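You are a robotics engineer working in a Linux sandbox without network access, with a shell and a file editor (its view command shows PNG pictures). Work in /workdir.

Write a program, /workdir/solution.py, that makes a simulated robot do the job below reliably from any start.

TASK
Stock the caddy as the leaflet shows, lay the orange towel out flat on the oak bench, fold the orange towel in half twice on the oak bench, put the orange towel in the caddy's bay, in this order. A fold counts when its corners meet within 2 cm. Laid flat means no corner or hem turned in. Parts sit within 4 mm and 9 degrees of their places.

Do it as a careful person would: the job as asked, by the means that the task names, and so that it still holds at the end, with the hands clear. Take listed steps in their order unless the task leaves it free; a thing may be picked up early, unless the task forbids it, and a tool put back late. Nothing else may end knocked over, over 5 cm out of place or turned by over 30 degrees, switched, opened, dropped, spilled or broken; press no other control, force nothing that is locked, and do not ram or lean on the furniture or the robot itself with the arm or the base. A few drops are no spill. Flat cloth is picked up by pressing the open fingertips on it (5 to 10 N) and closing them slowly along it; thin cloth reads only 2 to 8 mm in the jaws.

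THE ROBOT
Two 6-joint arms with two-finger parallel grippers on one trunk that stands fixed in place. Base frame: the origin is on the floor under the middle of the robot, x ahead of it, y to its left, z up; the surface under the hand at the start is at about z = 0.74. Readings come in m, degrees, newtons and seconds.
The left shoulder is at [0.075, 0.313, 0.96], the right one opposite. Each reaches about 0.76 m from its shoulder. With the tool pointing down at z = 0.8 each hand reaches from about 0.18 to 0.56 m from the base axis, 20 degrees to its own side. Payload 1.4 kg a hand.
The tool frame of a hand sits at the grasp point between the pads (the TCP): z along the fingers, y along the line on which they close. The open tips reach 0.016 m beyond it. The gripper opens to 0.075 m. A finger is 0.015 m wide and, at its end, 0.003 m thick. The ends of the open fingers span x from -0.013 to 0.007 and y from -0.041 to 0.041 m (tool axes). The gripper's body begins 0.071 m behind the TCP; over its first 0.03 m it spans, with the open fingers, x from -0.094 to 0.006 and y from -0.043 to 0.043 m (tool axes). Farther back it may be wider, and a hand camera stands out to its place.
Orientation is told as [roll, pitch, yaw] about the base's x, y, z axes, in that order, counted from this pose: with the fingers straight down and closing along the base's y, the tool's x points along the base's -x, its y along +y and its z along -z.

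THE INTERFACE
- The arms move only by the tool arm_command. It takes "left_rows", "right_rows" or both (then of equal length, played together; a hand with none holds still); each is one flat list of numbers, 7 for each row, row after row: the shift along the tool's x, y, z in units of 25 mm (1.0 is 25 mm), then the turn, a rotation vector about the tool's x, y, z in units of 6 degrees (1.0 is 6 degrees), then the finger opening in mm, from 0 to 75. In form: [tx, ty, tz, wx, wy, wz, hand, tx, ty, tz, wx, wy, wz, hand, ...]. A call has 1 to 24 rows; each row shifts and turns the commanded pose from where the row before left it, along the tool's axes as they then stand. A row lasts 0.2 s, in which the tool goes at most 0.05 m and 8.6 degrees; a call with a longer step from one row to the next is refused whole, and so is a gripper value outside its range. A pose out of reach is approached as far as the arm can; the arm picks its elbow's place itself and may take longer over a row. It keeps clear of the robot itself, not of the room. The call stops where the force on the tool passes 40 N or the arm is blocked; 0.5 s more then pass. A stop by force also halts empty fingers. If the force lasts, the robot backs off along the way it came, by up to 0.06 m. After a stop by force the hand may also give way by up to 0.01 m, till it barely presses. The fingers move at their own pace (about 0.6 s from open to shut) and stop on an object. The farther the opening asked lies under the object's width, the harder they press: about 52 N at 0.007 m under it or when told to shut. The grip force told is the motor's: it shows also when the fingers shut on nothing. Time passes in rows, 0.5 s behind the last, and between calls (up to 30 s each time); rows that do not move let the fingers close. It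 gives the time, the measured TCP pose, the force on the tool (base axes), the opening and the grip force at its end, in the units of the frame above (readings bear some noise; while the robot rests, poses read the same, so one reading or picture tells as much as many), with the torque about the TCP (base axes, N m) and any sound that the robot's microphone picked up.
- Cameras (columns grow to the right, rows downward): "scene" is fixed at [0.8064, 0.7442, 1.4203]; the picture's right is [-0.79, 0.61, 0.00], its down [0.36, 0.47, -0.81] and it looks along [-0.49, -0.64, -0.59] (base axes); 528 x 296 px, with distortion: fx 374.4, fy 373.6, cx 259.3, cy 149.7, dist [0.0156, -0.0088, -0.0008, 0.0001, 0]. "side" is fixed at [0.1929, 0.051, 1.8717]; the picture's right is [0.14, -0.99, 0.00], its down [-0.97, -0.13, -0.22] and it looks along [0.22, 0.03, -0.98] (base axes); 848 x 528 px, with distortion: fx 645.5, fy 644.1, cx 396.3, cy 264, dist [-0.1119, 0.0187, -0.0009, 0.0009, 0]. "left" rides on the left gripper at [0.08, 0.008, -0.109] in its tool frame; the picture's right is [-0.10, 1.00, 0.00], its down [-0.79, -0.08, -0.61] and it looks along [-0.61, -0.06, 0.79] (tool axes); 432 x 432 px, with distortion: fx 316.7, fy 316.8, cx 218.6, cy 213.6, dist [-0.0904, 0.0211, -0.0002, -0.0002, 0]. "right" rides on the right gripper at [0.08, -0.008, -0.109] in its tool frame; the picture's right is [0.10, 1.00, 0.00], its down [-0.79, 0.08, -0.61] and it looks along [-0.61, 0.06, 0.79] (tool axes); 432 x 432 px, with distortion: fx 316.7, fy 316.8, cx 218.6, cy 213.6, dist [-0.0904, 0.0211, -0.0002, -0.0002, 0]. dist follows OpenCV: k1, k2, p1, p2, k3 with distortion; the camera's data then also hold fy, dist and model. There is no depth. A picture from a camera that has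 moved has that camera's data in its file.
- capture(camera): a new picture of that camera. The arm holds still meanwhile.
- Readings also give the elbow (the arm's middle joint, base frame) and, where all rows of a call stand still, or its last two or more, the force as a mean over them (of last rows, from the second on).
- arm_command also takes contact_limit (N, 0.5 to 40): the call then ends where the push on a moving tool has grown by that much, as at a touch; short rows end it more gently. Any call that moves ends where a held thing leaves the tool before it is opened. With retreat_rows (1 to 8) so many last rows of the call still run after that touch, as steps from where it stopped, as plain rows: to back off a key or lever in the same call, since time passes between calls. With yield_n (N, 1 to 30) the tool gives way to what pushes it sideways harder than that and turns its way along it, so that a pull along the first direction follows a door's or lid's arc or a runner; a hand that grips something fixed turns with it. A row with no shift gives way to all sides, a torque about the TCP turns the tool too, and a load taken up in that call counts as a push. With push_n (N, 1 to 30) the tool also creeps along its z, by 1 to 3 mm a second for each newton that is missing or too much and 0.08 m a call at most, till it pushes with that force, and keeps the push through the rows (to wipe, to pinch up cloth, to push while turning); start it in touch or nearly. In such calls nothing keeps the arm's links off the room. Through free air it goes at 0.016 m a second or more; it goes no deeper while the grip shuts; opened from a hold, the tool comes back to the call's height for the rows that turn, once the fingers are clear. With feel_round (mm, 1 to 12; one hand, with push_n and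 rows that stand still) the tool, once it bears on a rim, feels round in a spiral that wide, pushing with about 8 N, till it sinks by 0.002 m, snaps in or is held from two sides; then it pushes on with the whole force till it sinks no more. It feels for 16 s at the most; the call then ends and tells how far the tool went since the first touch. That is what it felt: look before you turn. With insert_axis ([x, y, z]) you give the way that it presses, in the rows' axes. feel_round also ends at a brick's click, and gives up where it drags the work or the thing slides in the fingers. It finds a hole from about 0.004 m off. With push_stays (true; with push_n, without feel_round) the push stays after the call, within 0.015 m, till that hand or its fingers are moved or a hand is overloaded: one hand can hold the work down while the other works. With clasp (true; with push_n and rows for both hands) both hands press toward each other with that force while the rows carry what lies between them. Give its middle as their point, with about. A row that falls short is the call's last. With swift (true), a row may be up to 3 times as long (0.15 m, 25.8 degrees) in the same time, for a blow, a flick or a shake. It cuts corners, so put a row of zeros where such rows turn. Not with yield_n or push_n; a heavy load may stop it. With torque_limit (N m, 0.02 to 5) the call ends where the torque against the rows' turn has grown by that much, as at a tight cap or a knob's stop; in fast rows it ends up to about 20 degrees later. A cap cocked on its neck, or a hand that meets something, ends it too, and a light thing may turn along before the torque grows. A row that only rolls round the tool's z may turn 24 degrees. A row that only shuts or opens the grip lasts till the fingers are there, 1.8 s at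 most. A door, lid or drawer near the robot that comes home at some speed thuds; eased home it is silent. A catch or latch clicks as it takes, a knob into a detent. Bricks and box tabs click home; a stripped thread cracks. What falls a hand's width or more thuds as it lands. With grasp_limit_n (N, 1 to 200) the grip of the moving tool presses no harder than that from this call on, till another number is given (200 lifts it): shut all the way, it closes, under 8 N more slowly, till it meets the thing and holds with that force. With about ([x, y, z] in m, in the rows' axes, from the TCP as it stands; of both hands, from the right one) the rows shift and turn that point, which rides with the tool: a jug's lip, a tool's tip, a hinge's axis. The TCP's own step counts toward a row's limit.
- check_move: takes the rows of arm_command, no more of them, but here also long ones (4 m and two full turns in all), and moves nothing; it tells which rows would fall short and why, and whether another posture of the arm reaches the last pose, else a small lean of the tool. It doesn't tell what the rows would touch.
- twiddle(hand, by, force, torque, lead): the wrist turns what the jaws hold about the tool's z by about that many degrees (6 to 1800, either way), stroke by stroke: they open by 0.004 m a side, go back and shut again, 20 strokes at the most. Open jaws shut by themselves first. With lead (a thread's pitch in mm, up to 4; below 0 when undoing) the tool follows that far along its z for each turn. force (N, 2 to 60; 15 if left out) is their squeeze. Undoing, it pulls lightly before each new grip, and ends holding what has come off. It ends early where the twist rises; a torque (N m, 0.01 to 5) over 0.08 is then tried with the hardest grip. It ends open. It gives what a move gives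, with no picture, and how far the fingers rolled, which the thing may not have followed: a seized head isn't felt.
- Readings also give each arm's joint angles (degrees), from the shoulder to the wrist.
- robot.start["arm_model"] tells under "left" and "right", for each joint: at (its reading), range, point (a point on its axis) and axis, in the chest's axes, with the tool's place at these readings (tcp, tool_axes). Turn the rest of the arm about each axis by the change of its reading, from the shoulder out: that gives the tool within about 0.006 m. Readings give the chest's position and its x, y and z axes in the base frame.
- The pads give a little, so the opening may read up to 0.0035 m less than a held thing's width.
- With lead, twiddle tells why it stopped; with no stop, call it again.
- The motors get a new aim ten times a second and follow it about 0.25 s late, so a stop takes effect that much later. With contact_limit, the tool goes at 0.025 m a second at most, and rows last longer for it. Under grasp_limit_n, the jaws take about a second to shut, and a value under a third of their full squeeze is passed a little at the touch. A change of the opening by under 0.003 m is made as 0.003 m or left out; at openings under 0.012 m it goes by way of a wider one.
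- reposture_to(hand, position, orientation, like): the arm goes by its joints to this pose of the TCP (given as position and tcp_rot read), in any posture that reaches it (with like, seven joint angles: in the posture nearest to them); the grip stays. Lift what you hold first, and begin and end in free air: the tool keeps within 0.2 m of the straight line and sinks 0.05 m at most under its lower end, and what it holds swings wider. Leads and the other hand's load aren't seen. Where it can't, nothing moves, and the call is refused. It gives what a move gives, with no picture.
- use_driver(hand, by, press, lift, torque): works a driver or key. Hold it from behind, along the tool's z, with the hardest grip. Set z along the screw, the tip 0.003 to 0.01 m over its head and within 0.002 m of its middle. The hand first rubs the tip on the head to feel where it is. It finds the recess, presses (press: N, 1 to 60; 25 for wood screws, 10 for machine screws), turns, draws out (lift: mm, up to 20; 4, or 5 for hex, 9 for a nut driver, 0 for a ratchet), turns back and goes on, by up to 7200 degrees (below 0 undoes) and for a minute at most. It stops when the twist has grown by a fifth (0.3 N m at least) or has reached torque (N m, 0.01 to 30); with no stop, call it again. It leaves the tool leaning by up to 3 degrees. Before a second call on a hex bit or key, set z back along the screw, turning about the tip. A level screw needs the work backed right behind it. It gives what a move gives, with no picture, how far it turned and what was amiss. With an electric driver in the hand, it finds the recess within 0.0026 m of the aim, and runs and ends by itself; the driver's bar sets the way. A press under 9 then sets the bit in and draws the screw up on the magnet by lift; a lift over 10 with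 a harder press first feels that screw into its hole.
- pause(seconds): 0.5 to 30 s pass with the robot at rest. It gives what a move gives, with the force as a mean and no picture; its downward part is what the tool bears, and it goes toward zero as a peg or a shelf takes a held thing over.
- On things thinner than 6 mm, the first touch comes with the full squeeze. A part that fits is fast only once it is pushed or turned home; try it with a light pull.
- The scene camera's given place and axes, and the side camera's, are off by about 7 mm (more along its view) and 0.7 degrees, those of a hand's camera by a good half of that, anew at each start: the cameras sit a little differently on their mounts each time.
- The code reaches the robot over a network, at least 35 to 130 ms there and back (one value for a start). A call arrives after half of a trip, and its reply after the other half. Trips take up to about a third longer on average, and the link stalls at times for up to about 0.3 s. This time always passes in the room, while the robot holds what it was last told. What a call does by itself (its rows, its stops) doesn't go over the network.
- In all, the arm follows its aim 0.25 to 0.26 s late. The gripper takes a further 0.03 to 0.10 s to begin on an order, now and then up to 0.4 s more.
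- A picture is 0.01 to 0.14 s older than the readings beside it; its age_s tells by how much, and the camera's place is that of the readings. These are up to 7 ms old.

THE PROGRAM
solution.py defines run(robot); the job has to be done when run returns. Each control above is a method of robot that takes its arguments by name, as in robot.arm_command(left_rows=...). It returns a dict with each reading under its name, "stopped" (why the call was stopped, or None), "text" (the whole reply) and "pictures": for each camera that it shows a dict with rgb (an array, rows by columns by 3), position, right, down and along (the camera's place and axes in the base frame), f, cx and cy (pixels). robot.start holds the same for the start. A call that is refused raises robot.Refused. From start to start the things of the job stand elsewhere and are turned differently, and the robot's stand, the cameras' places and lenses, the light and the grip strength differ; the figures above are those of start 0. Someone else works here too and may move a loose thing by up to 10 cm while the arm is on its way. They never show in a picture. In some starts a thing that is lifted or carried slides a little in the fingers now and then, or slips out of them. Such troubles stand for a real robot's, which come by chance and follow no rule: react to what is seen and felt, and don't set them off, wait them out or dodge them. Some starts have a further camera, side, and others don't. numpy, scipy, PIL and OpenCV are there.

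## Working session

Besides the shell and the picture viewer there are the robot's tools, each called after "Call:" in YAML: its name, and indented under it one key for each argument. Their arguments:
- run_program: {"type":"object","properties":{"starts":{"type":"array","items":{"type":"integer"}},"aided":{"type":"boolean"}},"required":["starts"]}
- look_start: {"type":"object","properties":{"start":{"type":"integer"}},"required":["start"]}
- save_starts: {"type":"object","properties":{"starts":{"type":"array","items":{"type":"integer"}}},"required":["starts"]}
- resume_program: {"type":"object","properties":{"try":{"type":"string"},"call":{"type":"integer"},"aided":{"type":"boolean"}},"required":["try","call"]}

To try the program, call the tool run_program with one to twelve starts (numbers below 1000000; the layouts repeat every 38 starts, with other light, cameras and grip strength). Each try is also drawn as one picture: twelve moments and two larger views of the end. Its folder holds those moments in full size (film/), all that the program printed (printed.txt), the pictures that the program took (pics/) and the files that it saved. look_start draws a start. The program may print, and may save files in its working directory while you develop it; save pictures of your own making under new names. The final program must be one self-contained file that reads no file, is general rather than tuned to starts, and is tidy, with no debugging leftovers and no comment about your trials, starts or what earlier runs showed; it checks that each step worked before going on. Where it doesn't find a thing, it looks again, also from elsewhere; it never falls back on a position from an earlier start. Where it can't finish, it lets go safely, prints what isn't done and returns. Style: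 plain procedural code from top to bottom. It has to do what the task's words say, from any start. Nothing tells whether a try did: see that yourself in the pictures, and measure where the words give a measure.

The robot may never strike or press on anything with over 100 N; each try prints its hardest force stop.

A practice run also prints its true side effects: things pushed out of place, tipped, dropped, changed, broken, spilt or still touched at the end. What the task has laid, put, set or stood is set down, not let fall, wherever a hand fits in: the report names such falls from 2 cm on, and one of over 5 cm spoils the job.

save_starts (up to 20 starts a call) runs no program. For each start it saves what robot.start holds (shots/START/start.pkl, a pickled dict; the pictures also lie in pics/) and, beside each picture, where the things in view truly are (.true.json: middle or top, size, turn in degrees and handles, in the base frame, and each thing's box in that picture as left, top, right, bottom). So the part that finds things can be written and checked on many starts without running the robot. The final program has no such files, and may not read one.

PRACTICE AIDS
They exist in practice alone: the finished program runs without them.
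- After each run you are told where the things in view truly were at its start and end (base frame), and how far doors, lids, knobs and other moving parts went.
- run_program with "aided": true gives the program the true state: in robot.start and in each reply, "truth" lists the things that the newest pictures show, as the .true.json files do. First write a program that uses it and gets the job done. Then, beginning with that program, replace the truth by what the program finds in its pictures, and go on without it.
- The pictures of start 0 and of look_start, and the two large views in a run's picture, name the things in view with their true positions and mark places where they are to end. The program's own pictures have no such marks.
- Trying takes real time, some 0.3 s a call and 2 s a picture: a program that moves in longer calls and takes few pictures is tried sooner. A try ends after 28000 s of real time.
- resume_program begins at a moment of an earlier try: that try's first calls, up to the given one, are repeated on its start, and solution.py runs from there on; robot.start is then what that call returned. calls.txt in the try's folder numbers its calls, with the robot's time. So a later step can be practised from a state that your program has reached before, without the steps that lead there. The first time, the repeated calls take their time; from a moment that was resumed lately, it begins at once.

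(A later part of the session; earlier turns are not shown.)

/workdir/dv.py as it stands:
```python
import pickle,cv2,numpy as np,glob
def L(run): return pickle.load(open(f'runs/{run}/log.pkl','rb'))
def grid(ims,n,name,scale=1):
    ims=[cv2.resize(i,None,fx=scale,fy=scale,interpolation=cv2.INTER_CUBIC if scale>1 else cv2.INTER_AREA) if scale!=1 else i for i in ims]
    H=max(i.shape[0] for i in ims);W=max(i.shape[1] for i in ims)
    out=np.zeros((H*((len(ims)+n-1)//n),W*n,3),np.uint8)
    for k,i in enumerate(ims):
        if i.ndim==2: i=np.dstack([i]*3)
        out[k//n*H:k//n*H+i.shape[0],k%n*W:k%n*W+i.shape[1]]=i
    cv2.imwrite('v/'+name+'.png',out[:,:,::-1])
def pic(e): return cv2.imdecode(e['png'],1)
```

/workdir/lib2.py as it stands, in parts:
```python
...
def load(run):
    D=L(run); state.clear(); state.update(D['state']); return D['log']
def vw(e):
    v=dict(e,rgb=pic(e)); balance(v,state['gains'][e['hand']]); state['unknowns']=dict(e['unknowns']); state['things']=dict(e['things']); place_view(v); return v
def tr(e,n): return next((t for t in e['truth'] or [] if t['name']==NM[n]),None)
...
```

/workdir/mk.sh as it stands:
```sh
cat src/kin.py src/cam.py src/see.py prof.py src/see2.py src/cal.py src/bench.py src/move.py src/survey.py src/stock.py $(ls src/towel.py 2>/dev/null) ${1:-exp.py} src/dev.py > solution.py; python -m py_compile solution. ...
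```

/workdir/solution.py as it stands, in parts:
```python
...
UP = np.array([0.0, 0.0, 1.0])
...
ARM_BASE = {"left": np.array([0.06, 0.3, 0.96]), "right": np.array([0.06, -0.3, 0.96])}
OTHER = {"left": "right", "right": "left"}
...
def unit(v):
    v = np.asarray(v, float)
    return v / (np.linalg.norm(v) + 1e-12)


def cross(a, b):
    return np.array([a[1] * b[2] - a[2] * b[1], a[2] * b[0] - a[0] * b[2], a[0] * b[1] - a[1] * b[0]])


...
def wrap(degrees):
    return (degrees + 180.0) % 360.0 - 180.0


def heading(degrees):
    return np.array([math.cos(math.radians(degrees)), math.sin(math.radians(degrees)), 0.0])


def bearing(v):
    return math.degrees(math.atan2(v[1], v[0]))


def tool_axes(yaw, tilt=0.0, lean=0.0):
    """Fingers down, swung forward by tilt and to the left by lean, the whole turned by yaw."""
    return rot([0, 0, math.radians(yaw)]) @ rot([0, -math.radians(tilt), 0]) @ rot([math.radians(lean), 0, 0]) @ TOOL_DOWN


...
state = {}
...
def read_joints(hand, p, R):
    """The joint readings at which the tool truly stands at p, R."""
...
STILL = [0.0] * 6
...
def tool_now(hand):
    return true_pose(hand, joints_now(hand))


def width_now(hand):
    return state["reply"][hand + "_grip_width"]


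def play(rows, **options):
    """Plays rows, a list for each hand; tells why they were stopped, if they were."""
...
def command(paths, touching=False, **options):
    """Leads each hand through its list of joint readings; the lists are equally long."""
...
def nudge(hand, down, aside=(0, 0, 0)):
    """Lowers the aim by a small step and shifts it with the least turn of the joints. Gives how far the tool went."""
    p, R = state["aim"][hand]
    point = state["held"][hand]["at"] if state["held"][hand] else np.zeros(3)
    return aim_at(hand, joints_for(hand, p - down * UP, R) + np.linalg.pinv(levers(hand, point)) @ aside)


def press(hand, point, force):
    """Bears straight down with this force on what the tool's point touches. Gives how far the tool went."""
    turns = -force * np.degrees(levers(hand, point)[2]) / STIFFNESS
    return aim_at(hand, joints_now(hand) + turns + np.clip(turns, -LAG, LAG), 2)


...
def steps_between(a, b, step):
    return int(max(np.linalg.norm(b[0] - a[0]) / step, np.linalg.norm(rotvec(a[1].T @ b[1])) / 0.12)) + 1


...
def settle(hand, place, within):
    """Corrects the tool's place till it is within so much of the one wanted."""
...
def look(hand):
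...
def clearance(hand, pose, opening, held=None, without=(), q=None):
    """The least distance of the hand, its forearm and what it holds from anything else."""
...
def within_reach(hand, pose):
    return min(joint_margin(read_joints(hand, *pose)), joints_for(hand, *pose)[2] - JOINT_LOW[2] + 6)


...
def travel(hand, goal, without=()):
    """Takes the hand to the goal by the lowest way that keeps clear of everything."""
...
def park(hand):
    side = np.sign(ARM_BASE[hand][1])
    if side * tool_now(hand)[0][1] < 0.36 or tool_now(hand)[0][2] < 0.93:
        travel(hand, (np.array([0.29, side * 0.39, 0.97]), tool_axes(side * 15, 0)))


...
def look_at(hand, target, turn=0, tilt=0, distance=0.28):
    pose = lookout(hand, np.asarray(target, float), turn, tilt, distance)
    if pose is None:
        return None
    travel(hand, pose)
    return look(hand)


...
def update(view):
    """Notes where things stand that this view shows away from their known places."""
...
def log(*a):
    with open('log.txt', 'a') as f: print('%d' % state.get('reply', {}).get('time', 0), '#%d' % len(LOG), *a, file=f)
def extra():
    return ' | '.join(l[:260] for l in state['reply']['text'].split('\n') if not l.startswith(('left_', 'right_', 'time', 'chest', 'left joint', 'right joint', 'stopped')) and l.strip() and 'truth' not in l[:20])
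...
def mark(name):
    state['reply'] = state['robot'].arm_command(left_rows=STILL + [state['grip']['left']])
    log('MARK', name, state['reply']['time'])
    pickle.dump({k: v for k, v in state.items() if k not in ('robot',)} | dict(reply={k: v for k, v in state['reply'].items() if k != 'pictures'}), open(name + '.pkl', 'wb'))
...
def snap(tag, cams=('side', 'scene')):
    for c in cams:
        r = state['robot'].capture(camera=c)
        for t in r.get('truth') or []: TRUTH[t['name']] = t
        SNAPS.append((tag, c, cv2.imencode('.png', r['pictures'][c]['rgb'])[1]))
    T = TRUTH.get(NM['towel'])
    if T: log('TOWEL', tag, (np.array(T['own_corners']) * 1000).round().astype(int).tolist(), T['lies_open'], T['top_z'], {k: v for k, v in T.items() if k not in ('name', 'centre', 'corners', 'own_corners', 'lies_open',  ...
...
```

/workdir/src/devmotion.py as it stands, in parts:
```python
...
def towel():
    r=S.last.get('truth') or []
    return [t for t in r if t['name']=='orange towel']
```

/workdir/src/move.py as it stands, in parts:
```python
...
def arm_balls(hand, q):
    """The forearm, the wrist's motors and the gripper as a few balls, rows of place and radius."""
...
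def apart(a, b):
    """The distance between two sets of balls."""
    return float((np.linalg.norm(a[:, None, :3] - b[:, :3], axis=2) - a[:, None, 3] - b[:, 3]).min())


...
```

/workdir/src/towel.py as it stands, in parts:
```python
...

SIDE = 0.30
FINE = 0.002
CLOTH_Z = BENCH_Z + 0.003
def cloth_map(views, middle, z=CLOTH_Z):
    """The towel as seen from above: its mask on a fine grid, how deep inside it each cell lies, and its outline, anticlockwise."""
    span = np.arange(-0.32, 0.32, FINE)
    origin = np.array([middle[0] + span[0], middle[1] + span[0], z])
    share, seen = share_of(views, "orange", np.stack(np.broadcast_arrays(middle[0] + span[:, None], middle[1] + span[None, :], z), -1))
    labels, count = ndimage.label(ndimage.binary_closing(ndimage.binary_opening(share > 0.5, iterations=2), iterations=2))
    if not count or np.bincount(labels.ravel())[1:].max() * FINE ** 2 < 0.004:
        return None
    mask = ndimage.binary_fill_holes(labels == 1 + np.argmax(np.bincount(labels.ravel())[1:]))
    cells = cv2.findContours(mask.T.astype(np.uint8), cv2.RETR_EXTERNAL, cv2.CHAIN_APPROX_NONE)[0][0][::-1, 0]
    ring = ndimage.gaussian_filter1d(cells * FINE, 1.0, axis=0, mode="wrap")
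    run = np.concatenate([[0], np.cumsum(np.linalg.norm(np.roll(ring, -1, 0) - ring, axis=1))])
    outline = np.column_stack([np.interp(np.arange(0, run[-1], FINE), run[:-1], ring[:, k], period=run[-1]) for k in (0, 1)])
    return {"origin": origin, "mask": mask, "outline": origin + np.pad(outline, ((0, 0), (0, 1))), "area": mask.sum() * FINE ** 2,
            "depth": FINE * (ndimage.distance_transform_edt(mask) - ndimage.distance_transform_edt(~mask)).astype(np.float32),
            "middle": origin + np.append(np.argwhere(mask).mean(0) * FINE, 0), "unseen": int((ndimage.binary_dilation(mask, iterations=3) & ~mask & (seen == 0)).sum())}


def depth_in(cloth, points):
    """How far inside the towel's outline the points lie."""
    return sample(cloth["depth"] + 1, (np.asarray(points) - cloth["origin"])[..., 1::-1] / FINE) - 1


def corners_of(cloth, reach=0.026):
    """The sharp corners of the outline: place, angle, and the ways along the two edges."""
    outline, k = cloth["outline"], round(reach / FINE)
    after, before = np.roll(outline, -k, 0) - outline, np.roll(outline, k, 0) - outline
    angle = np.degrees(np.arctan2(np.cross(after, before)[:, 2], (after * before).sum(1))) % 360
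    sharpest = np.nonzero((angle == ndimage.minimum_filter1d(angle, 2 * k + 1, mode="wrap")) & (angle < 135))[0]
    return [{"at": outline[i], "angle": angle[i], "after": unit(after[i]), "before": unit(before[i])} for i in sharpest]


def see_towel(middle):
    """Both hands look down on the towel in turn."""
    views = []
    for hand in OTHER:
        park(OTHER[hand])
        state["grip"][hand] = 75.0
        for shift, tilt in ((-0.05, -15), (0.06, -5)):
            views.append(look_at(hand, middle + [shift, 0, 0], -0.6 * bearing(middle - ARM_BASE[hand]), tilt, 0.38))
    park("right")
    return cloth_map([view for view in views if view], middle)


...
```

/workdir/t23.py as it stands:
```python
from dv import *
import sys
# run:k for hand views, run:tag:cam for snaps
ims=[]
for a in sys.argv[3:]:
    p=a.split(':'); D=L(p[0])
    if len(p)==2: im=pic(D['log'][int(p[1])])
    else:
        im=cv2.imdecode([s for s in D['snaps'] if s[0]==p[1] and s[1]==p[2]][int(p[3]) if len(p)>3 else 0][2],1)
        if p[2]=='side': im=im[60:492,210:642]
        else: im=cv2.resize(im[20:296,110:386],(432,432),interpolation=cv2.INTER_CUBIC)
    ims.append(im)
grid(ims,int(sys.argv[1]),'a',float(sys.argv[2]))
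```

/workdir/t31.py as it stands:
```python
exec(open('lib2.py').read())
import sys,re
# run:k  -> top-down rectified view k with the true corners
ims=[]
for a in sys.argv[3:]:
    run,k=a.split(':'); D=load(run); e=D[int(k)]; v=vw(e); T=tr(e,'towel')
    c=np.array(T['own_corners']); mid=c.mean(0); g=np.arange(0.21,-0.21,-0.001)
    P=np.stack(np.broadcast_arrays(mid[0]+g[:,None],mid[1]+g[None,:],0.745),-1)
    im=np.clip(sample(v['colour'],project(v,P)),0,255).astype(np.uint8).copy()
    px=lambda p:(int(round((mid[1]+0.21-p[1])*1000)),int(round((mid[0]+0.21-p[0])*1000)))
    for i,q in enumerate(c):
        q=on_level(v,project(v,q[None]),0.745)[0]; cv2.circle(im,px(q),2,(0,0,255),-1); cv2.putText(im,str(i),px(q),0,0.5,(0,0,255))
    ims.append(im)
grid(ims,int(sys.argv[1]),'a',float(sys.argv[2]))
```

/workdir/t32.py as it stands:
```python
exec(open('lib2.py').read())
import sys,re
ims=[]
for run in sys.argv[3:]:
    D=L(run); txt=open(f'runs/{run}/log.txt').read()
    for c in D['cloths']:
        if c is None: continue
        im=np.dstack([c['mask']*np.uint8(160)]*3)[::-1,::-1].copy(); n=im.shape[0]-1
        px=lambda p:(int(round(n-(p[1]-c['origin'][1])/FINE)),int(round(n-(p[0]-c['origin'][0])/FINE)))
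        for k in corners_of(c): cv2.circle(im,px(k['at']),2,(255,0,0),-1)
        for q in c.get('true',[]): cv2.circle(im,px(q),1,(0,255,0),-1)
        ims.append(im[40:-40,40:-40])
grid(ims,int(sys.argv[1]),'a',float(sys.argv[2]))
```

```bash
cd /workdir && export OMP_NUM_THREADS=1 && cp src/towel.py towel_v1.py && python - <<'E'
s=open('src/towel.py').read()
head=s[:s.index('def see_towel')].replace('SIDE = 0.30','SIDE = 0.31')
head=head.replace('''    return [{"at": outline[i], "angle": angle[i], "after": unit(after[i]), "before": unit(before[i])} for i in sharpest]''',
'''    return [{"at": outline[i] - 0.002 * unit(after[i] + before[i]), "angle": angle[i], "index": i} for i in sharpest]


def whole_hems(cloth):
    """The stretches of the outline that are straight, as long as a side and end in corners: pairs of ends, anticlockwise."""
    corners, hems = corners_of(cloth), []
    for a in corners:
        for b in corners:
            chord = b["at"] - a["at"]
            if abs(np.linalg.norm(chord) - SIDE) < 0.02 and max(a["angle"], b["angle"]) < 122:
                between = np.roll(cloth["outline"], -a["index"], 0)[:(b["index"] - a["index"]) % len(cloth["outline"])]
                if np.abs((between - a["at"]) @ cross(UP, unit(chord))).max() < 0.022:
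                    hems.append((a["at"], b["at"]))
    return hems


def box_of(cloth):
    """The four corners, anticlockwise, of the straight sides that best fit the outline."""
    outline = cloth["outline"]
    box = np.pad(cv2.boxPoints(cv2.minAreaRect((outline[:, :2] * 1000).astype(np.float32))) / 1000.0, ((0, 0), (0, 1))) + outline[0, 2] * UP
    box = box[np.argsort([bearing(corner - box.mean(0)) for corner in box])]
    normals, offsets = [], []
    for a, b in zip(box, np.roll(box, -1, 0)):
        along, inward = ((outline - a) @ np.column_stack([unit(b - a), cross(UP, unit(b - a))])).T
        own = (np.abs(along / np.linalg.norm(b - a) - 0.5) < 0.4) & (inward < 0.3 * np.linalg.norm(box - np.roll(box, 1, 0), axis=1).min())
        slope, start = np.polyfit(along[own], inward[own], 1) if own.sum() > 5 else (0.0, 0.0)
        normals.append(cross(UP, unit(b - a)) - slope * unit(b - a))
        offsets.append(normals[-1] @ a + start)
    return np.array([np.linalg.solve([normals[k - 1], normals[k], UP], [offsets[k - 1], offsets[k], outline[0, 2]]) for k in range(4)])


def is_flat(cloth):
    """Whether the towel shows as its whole square, with no corner or hem turned in."""
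    box = box_of(cloth)
    sides = np.linalg.norm(box - np.roll(box, 1, 0), axis=1)
    log('flat?', np.round(box[:, :2], 3).tolist(), sides.round(3), depth_in(cloth, box).round(3), round(cloth['area'] / SIDE ** 2, 3))  #dev
    return cloth["area"] > 0.965 * SIDE ** 2 and np.abs(sides - SIDE).max() < 0.016 and depth_in(cloth, box).min() > -0.012''')
body='''def see_towel(middle, z=CLOTH_Z):
    """Both hands look down on the towel in turn."""
    views = []
    for hand in OTHER:
        park(OTHER[hand])
        state["grip"][hand] = 75.0
        for shift, tilt in ((-0.05, -15), (0.06, -5)):
            views.append(look_at(hand, middle + [shift, 0, 0], -0.6 * bearing(middle - ARM_BASE[hand]), tilt, 0.38))
    park("right")
    return cloth_map([view for view in views if view], middle, z)


# ---------------------------------------------------------------- handling cloth
# A hold is where a hand's fingertips are and how it is turned: x, y, z, yaw, tilt.

TIP = np.array([0.005, 0.0, 0.016])
LOW_TILTS, HIGH_TILTS = range(-20, 43, 6), range(-20, 71, 9)


def hold_pose(hold):
    R = tool_axes(hold[3], hold[4])
    return hold[:3] - R @ TIP, R


def hold_now(hand):
    p, R = tool_now(hand)
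    return np.array([*(p + R @ TIP), wrap(bearing(R[:, 1]) - 90), math.degrees(math.asin(-R[2, 0]))])


def above(hold, height):
    return hold + [0, 0, height, 0, 0]


def lead(stations, step=0.02, **options):
    """Leads the hands together through the stations, each of which gives a hold for every hand."""
    stations = [{hand: hold_now(hand) for hand in stations[0]}] + list(stations)
    paths = {hand: [] for hand in stations[0]}
    for a, b in zip(stations, stations[1:]):
        count = max(steps_between(hold_pose(a[hand]), hold_pose(b[hand]), step) for hand in paths)
        for hand in paths:
            paths[hand] += [read_joints(hand, *hold_pose(hold)) for hold in np.linspace(a[hand], b[hand], count + 1)[1:]]
    return command(paths, **options)


def ease(hand, hold, opening=0.05):
    """How well the hand reaches a hold and keeps clear there; far below zero where it doesn't."""
    reach = within_reach(hand, hold_pose(hold))
    worst = min(reach, 500 * clearance(hand, hold_pose(above(hold, 0.014)), opening, None, ("towel",)) - 2, 6) if reach > -8 else reach
    return worst if worst >= 0 else 4 * worst - 20


def hold_options(hand, places, tilt, tilts, opening=0.05):
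    """Holds at these places, rows of cost, point and yaw, with each tilt: their merits and the holds, the best first."""
    options = [(ease(hand, hold, opening) - cost - 0.04 * abs(hold[4] - tilt), hold) for cost, point, yaw in places for hold in (np.array([*point, yaw, t]) for t in tilts)]
    return sorted(options, key=lambda option: -option[0])[:45]


def best_station(options):
    """The holds, one from each hand's options, that suit best and keep the arms apart, and their merit."""
    if len(options) == 1:
        return next((choices[0][0], {hand: choices[0][1]}) for hand, choices in options.items())
    left, right = ([(merit, hold, arm_balls(hand, read_joints(hand, *hold_pose(hold)))) for merit, hold in options[hand]] for hand in OTHER)
    merit, a, b = max(((min(a[0], b[0]) + 0.5 * max(a[0], b[0]) + 1000 * min(apart(a[2], b[2]) - 0.012, 0), a[1], b[1]) for a in left for b in right), key=lambda choice: choice[0])
    return merit / 1.5, {"left": a, "right": b}


def station(points, yaws, tilt):
    """The best holds at these points, near these yaws and this tilt."""
    tilts = LOW_TILTS if min(point[2] for point in points.values()) < 0.8 else HIGH_TILTS
    merit, holds = best_station({hand: hold_options(hand, [(0.1 * abs(twist), point, yaws[hand] + twist) for twist in (0, -12, 12, -28, 28, -48, 48)], tilt, tilts)
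                                 for hand, point in points.items()})
    log('station', round(merit, 1), {h[0]: np.round(v, 3).tolist() for h, v in holds.items()})  #dev
    return merit, holds


def pinch_places(cloth, corner, yaw, opening, margin, turns=range(-75, 76, 15)):
    """For yaws about this one, the place nearest to the corner that has both open fingertips on the cloth."""
    span = np.arange(-0.08, 0.081, 0.002)
    points, places = corner + np.stack(np.meshgrid(span, span, [0.0]), -1).reshape(-1, 3), []
    for turn in turns:
        tips = [points + s * (opening / 2 + 0.002) * heading(yaw + turn + 90) + a * heading(yaw + turn) for s in (-1, 1) for a in (-0.002, 0.004)]
        far = np.linalg.norm(points - corner, axis=1) + (np.min([depth_in(cloth, tip) for tip in tips], axis=0) < margin)
        places.append((0.05 * abs(turn) + 150 * max(0.0, far.min() - 0.5 * opening - 1.5 * margin), points[np.argmin(far)], yaw + turn))
    return places


def touch_down(hand, level, force):
    """Lowers the fingertips in small steps till they rest, then bears on them."""
    for _ in range(8):
        gap = hold_now(hand)[2] - level
        if gap < 0.001 or (nudge(hand, min(gap, 0.004))[2] > -0.0008 and gap < 0.003):
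            break
    for push in (2.0, force):
        for _ in range(4):
            if press(hand, TIP, push)[2] > -0.0012:
                break


def close_on(hand, keep_still, force):
    """Closes the fingers slowly. The one toward keep_still stays where it is, so that the towel isn't dragged."""
    for _ in range(3):
        p, R = state["aim"][hand]
        width = width_now(hand)
        widths = np.linspace(1000 * width, 0, int(width / 0.004) + 2)[1:]
        shift = width / 2 * (tool_now(hand)[1][:, 1] @ keep_still) * (tool_now(hand)[1][:, 1] * [1, 1, 0])
        state["aim"][hand], state["grip"][hand] = (p + shift, R), 0.0
        if not play({hand: [[*(shift @ R / len(widths) / 0.025), 0, 0, 0, w] for w in widths] + [STILL + [0.0]] * 2}):
            break
        state["grip"][hand] = 1000 * width_now(hand)
        press(hand, TIP, force)


def pinch(hand, hold, opening, keep_still, force=7):
    """Presses the open fingertips on the cloth, closes them along it and lifts a little. Gives the hold, if it has caught."""
    state["grip"][hand] = 1000 * opening
    travel(hand, hold_pose(above(hold, 0.04)), ("towel",))
    lead([{hand: above(hold, 0.012)}], 0.008)
    settle(hand, hold_pose(above(hold, 0.008))[0], 0.002)
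    if np.linalg.norm((hold_now(hand) - hold)[:3]) > 0.02:
        return None
    touch_down(hand, hold[2], force)
    log('pressed', hand, np.round((hold_now(hand) - hold)[:3] * 1000, 1), state['reply'][hand + '_contact_force'], extra())  #dev
    close_on(hand, keep_still, force)
    caught = hold_now(hand)
    log('closed', hand, opening, np.round((caught - hold)[:3] * 1000, 1), state['reply'][hand + '_contact_force'], width_now(hand), extra())  #dev
    lead([{hand: above(caught, 0.012)}], 0.004)
    return caught if width_now(hand) > 0.0012 else None


def let_go(holds, keep_still, opening, lift=0.05):
    """Opens the fingers just over the bench, so that the cloth between them spreads again, and lifts the hands."""
    for part in (0.25, 0.5, 0.75, 1.0):
        for hand in holds:
            state["grip"][hand] = 1000 * opening * part
        lead([{hand: hold - [*(heading(hold[3] + 90) * (heading(hold[3] + 90) @ keep_still[hand]) * part * opening / 2), 0, 0] for hand, hold in holds.items()}], touching=True)
    lead([{hand: above(hold_now(hand), lift) for hand in holds}], 0.01)
'''
open('src/towel.py','w').write(head+body)
E
cat > mkres.sh <<'E'
# usage: sh mkres.sh runs/X/laid.pkl exp.py  -> solution.py with the pickled state embedded
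python - "$1" <<'P'
import pickle,base64,zlib,sys
s=pickle.load(open(sys.argv[1],'rb')); s['sightings']=[]; t=s.pop('reply')['time']
open('/tmp/embed.py','w').write('\n\nimport base64, zlib, pickle\nSAVED = %r\n'%base64.b64encode(zlib.compress(pickle.dumps(s)))+'''def restore(robot):
    state.clear(); state.update(pickle.loads(zlib.decompress(base64.b64decode(SAVED))), robot=robot, reply=robot.start)
''')
import os,re
for l in open(os.path.dirname(sys.argv[1])+'/calls.txt'):
    if ('%.1f'%t) in l: print(l.strip()[:100])
P
cat /tmp/embed.py ${2:-exp.py} > /tmp/exp_res.py; sh mk.sh /tmp/exp_res.py
E
cat > exp.py <<'E'


def mirror(point, on, normal):
    return point - 2 * ((point - on) @ normal) * normal


def fold(holds, crease, way, keep_still, opening, height, tag, end_z):
    """holds: caught holds; way: unit vector of travel."""
    reach = {hand: (crease - hold[:3]) @ way for hand, hold in holds.items()}
    lean = {hand: np.sign(heading(hold[3]) @ way) for hand, hold in holds.items()}
    stations = []
    for angle in (30, 60, 90, 120, 150, 180):
        a = math.radians(angle)
        points = {hand: np.append((hold[:3] + way * reach[hand] * (1 - math.cos(a)))[:2], end_z + height * reach[hand] * math.sin(a)) for hand, hold in holds.items()}
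        h = next(iter(holds))
        stations.append(station(points, {hand: hold[3] for hand, hold in holds.items()}, holds[h][4] + lean[h] * min(angle / 2, 60))[1])
    lead(stations[:3], 0.015, touching=True); snap(tag + 'up')
    lead(stations[3:], 0.012, touching=True); snap(tag + 'down')
    for hand in holds: look(hand)
    log('end', {h: np.round(hold_now(h), 3) for h in holds})
    let_go(stations[-1], keep_still, opening); snap(tag + 'open')


def run(robot):
    restore(robot)
    middle = np.array([0.437, 0.008, 0.74])
    cloth = see_towel(middle); CLOTHS.append(cloth); snap('start'); is_flat(cloth)
    box = box_of(cloth); middle = box.mean(0)
    far = sorted(sorted(box, key=lambda c: -c[0])[:2], key=lambda c: -c[1])
    across = unit(far[0] - far[1]); way = cross(UP, across); yaw = bearing(across) - 90
    opening = 0.045
    keep = {'left': -across, 'right': across}
    merit, plan = best_station({hand: hold_options(hand, pinch_places(cloth, c, yaw, opening, 0.008, (0, -12, 12)), 42, LOW_TILTS) for hand, c in zip(OTHER, far)})
    log('plan', merit, plan)
    holds = {hand: pinch(hand, plan[hand], opening, keep[hand]) for hand in OTHER}
    snap('1pinched')
    fold(holds, middle, way, keep, opening, 0.8, '1', 0.753)
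    cloth = see_towel(middle + 0.075 * way, 0.747); CLOTHS.append(cloth); snap('fold1'); is_flat(cloth)
    mark('fold1')
    box = box_of(cloth); middle = box.mean(0)
    end = np.mean(sorted(box, key=lambda c: -c[1])[:2], axis=0)
    way = unit(middle - end); opening = 0.06
    merit, plan = best_station({'left': hold_options('left', [(0, end + 0.014 * way, bearing(way))], -10, LOW_TILTS)})
    log('plan', merit, plan)
    holds = {'left': pinch('left', plan['left'], opening, np.zeros(3))}
    snap('2pinched'); look('left')
    if holds['left'] is None: return
    fold(holds, middle, way, {'left': np.zeros(3)}, opening, 0.8, '2', 0.762)
    cloth = see_towel(middle + 0.075 * way, 0.752); CLOTHS.append(cloth); snap('fold2'); is_flat(cloth)
    mark('fold2')
E
sh mkres.sh runs/017_start12/laid.pkl; tail -3 runs/017_start12/calls.txt
```

```text
164 246.6 s arm_command
162 245.3 s capture
163 245.7 s capture
164 246.6 s arm_command
```

```bash
cd /workdir && export OMP_NUM_THREADS=1 && cat > t35.py <<'E'
exec(open('lib2.py').read())
import time
log=print
for run,ks in (('017_start12',(21,25)),('017_start2',(21,25)),('017_start8',(21,25)),('017_start12',(29,33))):
    D=load(run); TH=dict(state['things']); vs=[vw(e) for e in D[ks[0]+(2 if run=='017_start12' and ks[0]==21 else 0)*1-(2 if run!='017_start12' else 0)+ (2 if run!='017_start12' else 0):][:4]]; state['things']=TH
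    T=np.array(tr(vs[0],'towel')['own_corners']); c=cloth_map(vs,T.mean(0)); print(run,T[:,:2].tolist(), is_flat(c),[np.round(h,3)[:,:2].tolist() for h in whole_hems(c)])
box=box_of(c); far = sorted(sorted(box, key=lambda c: -c[0])[:2], key=lambda c: -c[1]); t=time.time()
print(best_station({hand: hold_options(hand, pinch_places(c, k, 0, 0.045, 0.008, (0, -12, 12)), 42, LOW_TILTS) for hand, k in zip(OTHER, far)}),time.time()-t)
station({'left':np.array([.29,.13,.753]),'right':np.array([.29,-.11,.753])},{'left':0,'right':0},-18)
station({'left':np.array([.36,-.13,.762])},{'left':-90},50)
station({'left':np.array([.36,.14,.743])},{'left':-90},-10);print(time.time()-t)
E
python t35.py
```

```text
flat? [[0.256, -0.151], [0.558, -0.131], [0.612, 0.14], [0.297, 0.179]] [0.332 0.303 0.276 0.318] [-0.019 -0.022 -0.019 -0.006] 0.977
017_start12 [[0.303, 0.18], [0.265, -0.133], [0.516, -0.066], [0.584, 0.153]] False [[[0.305, 0.182], [0.266, -0.136]]]
flat? [[0.289, -0.116], [0.568, -0.125], [0.578, 0.117], [0.246, 0.105]] [0.225 0.279 0.243 0.332] [ 0.005 -0.022 -0.01  -0.013] 0.746
017_start2 [[0.254, 0.103], [0.265, -0.04], [0.484, -0.078], [0.565, 0.116]] False [[[0.568, 0.116], [0.256, 0.1]]]
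flat? [[0.26, -0.127], [0.578, -0.133], [0.567, 0.117], [0.255, 0.095]] [0.223 0.317 0.251 0.312] [-0.006 -0.013 -0.008 -0.   ] 0.782
017_start8 [[0.255, 0.091], [0.257, -0.066], [0.524, -0.075], [0.56, 0.113]] False [[[0.559, 0.116], [0.253, 0.094]]]
flat? [[0.273, -0.142], [0.592, -0.157], [0.604, 0.158], [0.289, 0.173]] [0.315 0.319 0.315 0.316] [-0.004 -0.007 -0.002  0.003] 1.052
017_start12 [[0.285, 0.173], [0.274, -0.139], [0.584, -0.156], [0.596, 0.16]] True [[[0.586, -0.156], [0.602, 0.161]], [[0.602, 0.161], [0.288, 0.175]], [[0.288, 0.175], [0.275, -0.142]], [[0.275, -0.142], [0.586, -0.156]]]
(5.649503626313838, {'left': array([ 0.59047234,  0.13022577,  0.743     ,  0.        , 40.        ]), 'right': array([ 0.57570452, -0.124776  ,  0.743     ,  0.        , 40.        ])}) 0.1284942626953125
station 5.9 {'l': [0.29, 0.13, 0.753, 0.0, -20.0], 'r': [0.29, -0.11, 0.753, 0.0, -20.0]}
station 5.6 {'l': [0.36, -0.13, 0.762, -90.0, 40.0]}
station 5.7 {'l': [0.36, 0.14, 0.743, -90.0, -2.0]}
0.6220338344573975
```

```bash
cd /workdir && python - <<'E'
p='src/towel.py'; s=open(p).read()
s=s.replace('''    mask = ndimage.binary_fill_holes(labels == 1 + np.argmax(np.bincount(labels.ravel())[1:]))
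    cells''','''    mask = ndimage.binary_erosion(ndimage.binary_fill_holes(labels == 1 + np.argmax(np.bincount(labels.ravel())[1:])))
    cells''')
s=s.replace('''cv2.findContours(mask.T.astype(np.uint8), cv2.RETR_EXTERNAL, cv2.CHAIN_APPROX_NONE)[0][0][::-1, 0]''','''max(cv2.findContours(mask.T.astype(np.uint8), cv2.RETR_EXTERNAL, cv2.CHAIN_APPROX_NONE)[0], key=len)[::-1, 0]''')
open(p,'w').write(s)
E
sh mkres.sh runs/017_start12/laid.pkl
```

```text
164 246.6 s arm_command
```

Call:
resume_program:
  try: "017_start12"
  call: 164
  aided: true

```text
start 12: the program ran to its end; ended at 410 s after 113 calls; force stops 0; side effects: none; picture: runs/019_start12/film.png
truly, at the start (base frame, m): grey cleaning caddy middle [0.472, -0.315, 0.754], turned -90.0 degrees; blue screen spray middle [0.529, 0.396, 0.808], turned -103.0 degrees; red air blower middle [0.456, 0.411, 0.808], turned -103.0 degrees; white swab tube middle [0.449, 0.339, 0.787], turned -103.0 degrees; yellow key brush middle [0.64, 0.346, 0.794], turned 19.0 degrees; green gel tub middle [0.363, 0.432, 0.772], turned -103.0 degrees; purple lube bottle middle [0.325, 0.367, 0.786], turned -103.0 degrees; pink keycap puller middle [0.386, 0.353, 0.798], turned -103.0 degrees; orange towel middle [0.451, 0.13, 0.756], its own corners [[0.409, 0.166, 0.743], [0.388, 0.025, 0.747], [0.578, 0.088, 0.743], [0.524, 0.277, 0.76]], 44% lying open; oak bench top [0.658, 0.03, 0.74], turned -90.0 degrees; caddy's bay top [0.413, -0.316, 0.746], turned -90.0 degrees; beige supplies tray middle [0.429, 0.382, 0.746], turned -103.0 degrees
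truly, at the end (base frame, m): grey cleaning caddy middle [0.472, -0.315, 0.754], turned -90.0 degrees; blue screen spray middle [0.529, 0.396, 0.808], turned -103.0 degrees; red air blower middle [0.456, 0.411, 0.808], turned -103.0 degrees; white swab tube middle [0.449, 0.339, 0.787], turned -103.0 degrees; yellow key brush middle [0.64, 0.346, 0.794], turned 19.0 degrees; green gel tub middle [0.363, 0.432, 0.772], turned -103.0 degrees; purple lube bottle middle [0.325, 0.367, 0.786], turned -103.0 degrees; pink keycap puller middle [0.386, 0.353, 0.798], turned -103.0 degrees; orange towel middle [0.306, -0.094, 0.759], its own corners [[0.286, -0.102, 0.789], [0.315, -0.14, 0.743], [0.299, -0.12, 0.751], [0.294, -0.048, 0.789]], 21% lying open; oak bench top [0.658, 0.03, 0.74], turned -90.0 degrees; caddy's bay top [0.413, -0.316, 0.746], turned -90.0 degrees; beige supplies tray middle [0.429, 0.382, 0.746], turned -103.0 degrees; light tiles lead middle [0.492, -0.637, 1.012]; light tiles plug middle [0.55, -0.623, 1.0], turned -180.0 degrees
```

```bash
cd /workdir && export OMP_NUM_THREADS=1 && cat > sh.sh <<'E'
grep -v -E " (move|travel|nudge|station|survey|MOVED) " runs/$1/log.txt | cut -c1-${2:-200}
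E
sh sh.sh 019_start12 && python t23.py 4 0.75 019_start12:1pinched:scene 019_start12:1up:scene 019_start12:1down:scene 019_start12:4 019_start12:fold1:scene 019_start12:fold1:side 019_start12:10 019_start12:2up:scene 019_start12:2down:scene 019_start12:11 019_start12:fold2:scene 019_start12:14
```

```text
263 #4 TOWEL start [[285, 173, 743], [274, -139, 745], [584, -156, 743], [596, 160, 747]] 1.0 0.748 
263 #4 flat? [[0.276, -0.138], [0.59, -0.156], [0.603, 0.157], [0.292, 0.172]] [0.311 0.314 0.313 0.312] [-0.003 -0.005 -0.002  0.003] 1.027
263 #4 plan 5.550257128143453 {'left': array([ 0.5869791 ,  0.12851498,  0.743     , -2.37030426, 40.        ]), 'right': array([ 0.57604759, -0.12189131,  0.743     , -2.37030426, 40.        ])}
280 #4 pressed left [ 3.3  0.4 -0.3] [-1.0, -0.6, 9.2] 
284 #4 closed left 0.045 [ 2.8 -6.3 -0.4] [-1.8, 2.3, 9.7] 0.0041 
301 #4 pressed right [ 0.4  1.2 -2.3] [-0.2, 0.1, 8.8] 
304 #4 closed right 0.045 [ 2.1 13.9 -1. ] [-2.3, -2.8, 8.9] 0.0074 
306 #4 TOWEL 1pinched [[300, 175, 743], [302, -141, 744], [601, -105, 751], [588, 134, 743]] 0.92 0.767 
312 #4 TOWEL 1up [[307, 171, 743], [309, -144, 745], [452, -99, 854], [432, 136, 859]] 0.46 0.894 
317 #4 TOWEL 1down [[306, 171, 743], [308, -145, 743], [312, -92, 748], [290, 141, 753]] 0.42 0.797 
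317 #6 end {'left': array([  0.304,   0.132,   0.758,  -1.104, -19.273]), 'right': array([  0.29 ,  -0.093,   0.757,  -2.855, -20.544])}
324 #6 TOWEL 1open [[304, 180, 743], [307, -139, 743], [293, -115, 765], [288, 149, 749]] 0.47 0.767 
344 #10 TOWEL fold1 [[304, 180, 743], [307, -139, 743], [293, -115, 765], [288, 149, 749]] 0.47 0.767 
344 #10 flat? [[0.235, -0.126], [0.378, -0.139], [0.393, 0.182], [0.254, 0.187]] [0.313 0.143 0.321 0.139] [-0.005 -0.002  0.001  0.005] 0.479
345 #10 MARK fold1 345.9
345 #10 plan 5.92 {'left': array([  0.32293722,   0.17028503,   0.747     , -93.1449424 ,  -8.        ])}
362 #10 pressed left [ 0.2 -1.   2.9] [0.0, 1.0, 9.1] 
372 #10 closed left 0.06 [-5.  -0.2  1.8] [-0.1, 0.3, 9.1] 0.005 
374 #10 TOWEL 2pinched [[310, 179, 743], [308, -137, 743], [293, -114, 765], [299, 152, 749]] 0.45 0.775 
379 #11 TOWEL 2up [[276, 39, 854], [308, -137, 743], [293, -114, 764], [274, 42, 774]] 0.26 0.901 
384 #11 TOWEL 2down [[274, -108, 784], [309, -141, 742], [296, -121, 747], [299, -46, 782]] 0.2 0.799 
384 #12 end {'left': array([  0.308,  -0.122,   0.77 , -93.69 ,  40.873])}
391 #12 TOWEL 2open [[286, -102, 789], [315, -140, 743], [299, -120, 751], [294, -48, 789]] 0.21 0.805 
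408 #16 TOWEL fold2 [[286, -102, 789], [315, -140, 743], [299, -120, 751], [294, -48, 789]] 0.21 0.805 
408 #16 flat? [[0.267, -0.164], [0.379, -0.148], [0.38, -0.025], [0.195, -0.043]] [0.141 0.112 0.124 0.186] [-0.014 -0.012 -0.014 -0.021] 0.202
409 #16 MARK fold2 409.4
409 #16 END real 431 cpu 8
```

View /workdir/v/a.png

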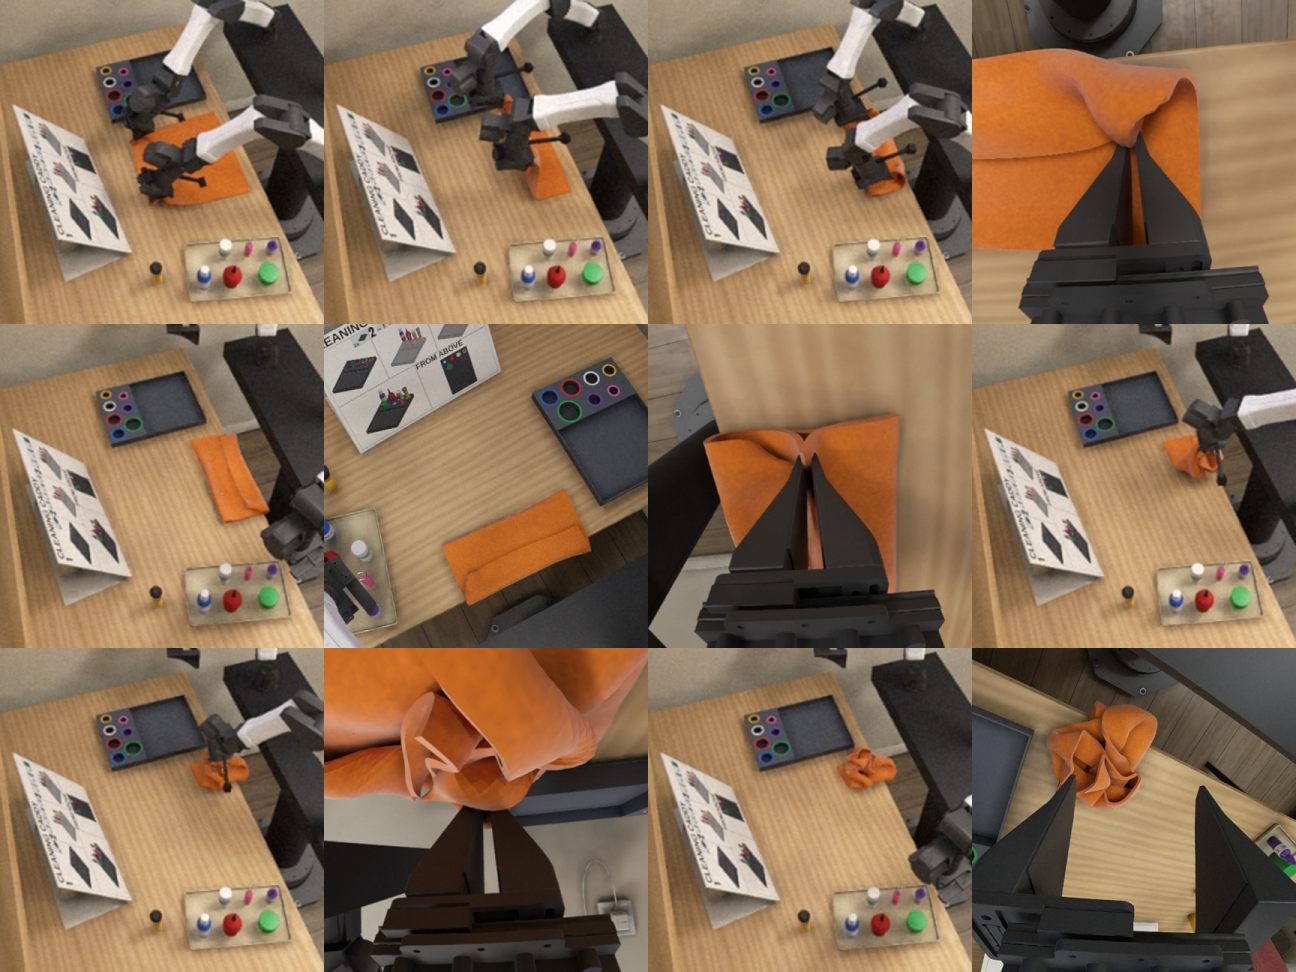

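```bash
cd /workdir
awk '$1>=263 && $1<=306' runs/019_start12/log.txt | grep -E "nudge|move" | cut -c1-110
```

```text
263 #4 move r 12  [ 0.2881 -0.3889  0.9681] [-1.9  1.1 -1.9] 74.6  
267 #4 move l 13  [0.5792 0.127  0.7985] [-1.3 -1.8  0.1] 44.9  
269 #4 move l 5  [0.5805 0.1314 0.7682] [ 0.   2.6 -2.2] 44.9  
270 #4 nudge l [-0.4 -0.1 -2.4] [-0.8  0.   1.6] 
271 #4 nudge l [-0.5  0.  -1.4] [-2.4  1.9  1. ] 
272 #4 nudge l [ 1.  -1.   0.7] [-1.3  0.5  1.2] 
273 #4 nudge l [-0.2 -0.3 -2.3] [-1.4  1.   1.2] 
274 #4 nudge l [ 1.5 -0.7 -0.9] [-1.9  0.6  1.1] 
275 #4 nudge l [ 1.7 -0.8 -0.8] [-3.3  1.3  2.2] 
276 #4 nudge l [ 1.6 -0.5 -0. ] [-2.2  0.9  3.2] 
278 #4 nudge l [-0.7  0.3 -0.8] [-2.5  0.4  3.6] 
279 #4 nudge l [-1.   0.3 -1.9] [-0.5  0.   7.7] 
280 #4 nudge l [ 0.1  0.5 -0.2] [-1.  -0.6  9.2] 
285 #4 move l 6  [0.5839 0.1226 0.7689] [ 0.6  0.2 -1.2] 4.1  
289 #4 move r 13  [ 0.5691 -0.1169  0.8003] [-0.5  4.7  1.9] 44.6  
290 #4 move r 5  [ 0.5671 -0.1263  0.7672] [-2.5 -4.7 -3.3] 44.6  
291 #4 nudge r [ 1.   0.1 -3.3] [-2.1 -0.3  0.6] 
292 #4 nudge r [2.1 2.5 1.7] [-0.2 -0.1  0.6] 
294 #4 nudge r [-0.6  1.7 -0.1] [-1.9 -2.2  0.5] 
295 #4 nudge r [-0.2 -0.  -1.6] [-2.6 -0.8  1.9] 
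296 #4 nudge r [ 0.7  0.5 -2.7] [-2.1 -1.3  1.8] 
297 #4 nudge r [ 1.7  1.1 -0.8] [0.8 0.2 0.5] 
298 #4 nudge r [-0.7 -0.  -1.2] [ 0.2 -0.2  3.6] 
299 #4 nudge r [-1.5  0.1 -2.6] [-0.5 -0.7  8. ] 
301 #4 nudge r [ 0.3 -0.1 -0.4] [-0.2  0.1  8.8] 
306 #4 move r 6  [ 0.5731 -0.1063  0.7686] [ 1.4  1.4 -0.9] 4.6  
```

```bash
cd /workdir && cat > exp.py <<'E'


def drape(holds, finish, way, opening, tag, end_z, length=0.155):
    """holds: caught holds; finish: where their middle is to end; way: unit vector of travel."""
    middle = np.mean([hold[:3] for hold in holds.values()], axis=0)
    def at(back, z, place=finish):
        points = {hand: np.append((place + hold[:3] - middle - back * way)[:2], z) for hand, hold in holds.items()}
        return station(points, {hand: hold[3] for hand, hold in holds.items()}, np.mean([hold[4] for hold in holds.values()]))[1]
    top = CLOTH_Z + length + 0.02
    lead([at(0, CLOTH_Z + 0.08, middle), at(0, top, middle)], 0.015, touching=True); snap(tag + 'up')
    for hand in holds: look(hand)
    lead([at(0.22, top)], 0.015, touching=True); snap(tag + 'back')
    lead([at(0.12, top - 0.08)], 0.012, touching=True); snap(tag + 'half')
    end = at(0, end_z)
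    lead([at(0.03, end_z + 0.012), end], 0.012, touching=True); snap(tag + 'down')
    for hand in holds: look(hand)
    log('end', {h: np.round(hold_now(h), 3) for h in holds})
    let_go(end, {hand: -way for hand in holds}, opening); snap(tag + 'open')


def run(robot):
    restore(robot)
    box = np.array([[0.276, -0.138, .743], [0.59, -0.156, .743], [0.603, 0.157, .743], [0.292, 0.172, .743]]); middle = box.mean(0)
    ends = {'left': (box[2] + box[3]) / 2, 'right': (box[0] + box[1]) / 2}
    across = unit(ends['left'] - ends['right']); way = -cross(UP, across)
    opening = 0.05
    merit, plan = best_station({hand: hold_options(hand, [(0, end + 0.016 * unit(middle - end), bearing(middle - end))], 10, LOW_TILTS) for hand, end in ends.items()})
    log('plan', merit, plan)
    holds = {hand: pinch(hand, plan[hand], opening, np.zeros(3)) for hand in OTHER}
    snap('1pinched')
    drape(holds, middle + 0.07 * way, way, opening, '1', 0.751)
    cloth = see_towel(middle, 0.747); CLOTHS.append(cloth); snap('fold1'); is_flat(cloth)
    mark('fold1')
    box = box_of(cloth); middle = box.mean(0)
    way = unit(middle - np.mean(sorted(box, key=lambda c: -c[1])[:2], axis=0)); opening = 0.06
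    merit, plan = best_station({'right': hold_options('right', [(0, middle, bearing(way) + 90)], 5, LOW_TILTS)})
    log('plan', merit, plan)
    holds = {'right': pinch('right', plan['right'], opening, np.zeros(3))}
    snap('2pinched'); look('right')
    if holds['right'] is None: return
    drape(holds, middle + 0.09 * way, way, opening, '2', 0.756)
    cloth = see_towel(middle, 0.752); CLOTHS.append(cloth); snap('fold2'); is_flat(cloth)
    mark('fold2')
E
sh mkres.sh runs/017_start12/laid.pkl
```

```text
164 246.6 s arm_command
```

Call:
resume_program:
  try: "017_start12"
  call: 164
  aided: true

```text
start 12: the program ran to its end; ended at 409 s after 117 calls; force stops 0; side effects: none; picture: runs/020_start12/film.png
truly, at the start (base frame, m): grey cleaning caddy middle [0.472, -0.315, 0.754], turned -90.0 degrees; blue screen spray middle [0.529, 0.396, 0.808], turned -103.0 degrees; red air blower middle [0.456, 0.411, 0.808], turned -103.0 degrees; white swab tube middle [0.449, 0.339, 0.787], turned -103.0 degrees; yellow key brush middle [0.64, 0.346, 0.794], turned 19.0 degrees; green gel tub middle [0.363, 0.432, 0.772], turned -103.0 degrees; purple lube bottle middle [0.325, 0.367, 0.786], turned -103.0 degrees; pink keycap puller middle [0.386, 0.353, 0.798], turned -103.0 degrees; orange towel middle [0.451, 0.13, 0.756], its own corners [[0.409, 0.166, 0.743], [0.388, 0.025, 0.747], [0.578, 0.088, 0.743], [0.524, 0.277, 0.76]], 44% lying open; oak bench top [0.658, 0.03, 0.74], turned -90.0 degrees; caddy's bay top [0.413, -0.316, 0.746], turned -90.0 degrees; beige supplies tray middle [0.429, 0.382, 0.746], turned -103.0 degrees
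truly, at the end (base frame, m): grey cleaning caddy middle [0.472, -0.315, 0.754], turned -90.0 degrees; blue screen spray middle [0.529, 0.396, 0.808], turned -103.0 degrees; red air blower middle [0.456, 0.411, 0.808], turned -103.0 degrees; white swab tube middle [0.449, 0.339, 0.787], turned -103.0 degrees; yellow key brush middle [0.64, 0.346, 0.794], turned 19.0 degrees; green gel tub middle [0.363, 0.432, 0.772], turned -103.0 degrees; purple lube bottle middle [0.325, 0.367, 0.786], turned -103.0 degrees; pink keycap puller middle [0.386, 0.353, 0.798], turned -103.0 degrees; orange towel middle [0.459, 0.004, 0.756], its own corners [[0.433, 0.077, 0.765], [0.445, 0.022, 0.742], [0.524, 0.091, 0.743], [0.485, 0.126, 0.744]], 31% lying open; oak bench top [0.658, 0.03, 0.74], turned -90.0 degrees; caddy's bay top [0.413, -0.316, 0.746], turned -90.0 degrees; beige supplies tray middle [0.429, 0.382, 0.746], turned -103.0 degrees; light tiles lead middle [0.492, -0.637, 1.012]; light tiles plug middle [0.55, -0.623, 1.0], turned -180.0 degrees
```

```bash
cd /workdir && export OMP_NUM_THREADS=1 && sh sh.sh 020_start12 && python t23.py 4 0.75 020_start12:1up:scene 020_start12:0 020_start12:1half:scene 020_start12:1down:scene 020_start12:2 020_start12:fold1:scene 020_start12:6 020_start12:8 020_start12:2up:scene 020_start12:2half:scene 020_start12:2down:scene 020_start12:13
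```

```text
246 #0 plan 6.0 {'left': array([  0.44675602,   0.14851731,   0.743     , -92.66513493,  10.        ]), 'right': array([ 0.43374398, -0.13101731,  0.743     , 87.33486507, 10.        ])}
263 #0 pressed left [-0.1  1.5  0.1] [1.0, -1.2, 9.9] 
267 #0 closed left 0.05 [-1.4  1.8 -0. ] [-1.2, 0.5, 9.8] 0.0031 
285 #0 pressed right [-0.   1.  -1.9] [-0.1, -1.6, 9.8] 
291 #0 closed right 0.05 [-1.4  0.5 -2. ] [0.6, -1.2, 9.9] 0.004 
293 #0 TOWEL 1pinched [[311, 175, 743], [299, -141, 744], [543, -163, 743], [586, 150, 747]] 0.87 0.768 
297 #0 TOWEL 1up [[444, 163, 768], [405, -149, 785], [408, -151, 812], [458, 153, 771]] 0.13 0.931 
301 #2 TOWEL 1back [[305, 168, 772], [254, -141, 785], [258, -145, 813], [315, 157, 775]] 0.14 0.932 
305 #2 TOWEL 1half [[323, 167, 747], [318, -146, 743], [354, -156, 743], [337, 158, 743]] 0.31 0.851 
310 #2 TOWEL 1down [[368, 170, 746], [362, -147, 745], [384, -154, 743], [382, 160, 743]] 0.51 0.773 
310 #4 end {'left': array([  0.508,   0.147,   0.751, -93.699,   9.734]), 'right': array([ 0.499, -0.132,  0.755, 87.392, 10.075])}
317 #4 TOWEL 1open [[372, 168, 747], [366, -148, 746], [387, -155, 743], [384, 158, 743]] 0.51 0.762 
340 #8 TOWEL fold1 [[372, 168, 747], [366, -148, 746], [387, -155, 743], [384, 158, 743]] 0.51 0.762 
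340 #8 flat? [[0.361, -0.15], [0.521, -0.154], [0.53, 0.161], [0.369, 0.17]] [0.32  0.16  0.315 0.161] [-0.008 -0.001  0.001 -0.009] 0.538
341 #8 MARK fold1 341.9
341 #8 plan 5.96 {'right': array([ 0.44533034,  0.00701574,  0.747     , -1.40356554,  4.        ])}
355 #8 pressed right [ 1.8 -0.8 -4.2] [2.5, 2.7, 9.2] 
363 #8 closed right 0.06 [ 1.5 -1.8 -4.6] [-1.6, -1.5, 8.5] 0.0038 
365 #8 TOWEL 2pinched [[374, 155, 748], [367, -138, 746], [387, -149, 743], [383, 151, 743]] 0.47 0.773 
369 #9 TOWEL 2up [[425, 28, 747], [426, -24, 749], [490, -78, 746], [476, 82, 743]] 0.17 0.94 
372 #10 TOWEL 2back [[468, 125, 750], [471, 94, 756], [554, 127, 744], [438, 153, 743]] 0.16 0.948 
376 #10 TOWEL 2half [[467, 126, 748], [475, 76, 743], [559, 124, 745], [445, 160, 743]] 0.23 0.862 
380 #10 TOWEL 2down [[434, 83, 763], [445, 23, 742], [525, 93, 743], [483, 129, 744]] 0.29 0.789 
380 #11 end {'right': array([ 0.445, -0.079,  0.757, -1.482,  4.511])}
387 #11 TOWEL 2open [[433, 77, 765], [445, 22, 742], [524, 91, 743], [485, 126, 744]] 0.31 0.788 
407 #15 TOWEL fold2 [[433, 77, 765], [445, 22, 742], [524, 91, 743], [485, 126, 744]] 0.31 0.788 
407 #15 flat? [[0.357, -0.038], [0.49, -0.123], [0.563, 0.064], [0.454, 0.119]] [0.184 0.158 0.201 0.122] [-0.013 -0.026 -0.016 -0.015] 0.294
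408 #15 MARK fold2 408.5
408 #15 END real 425 cpu 7
```

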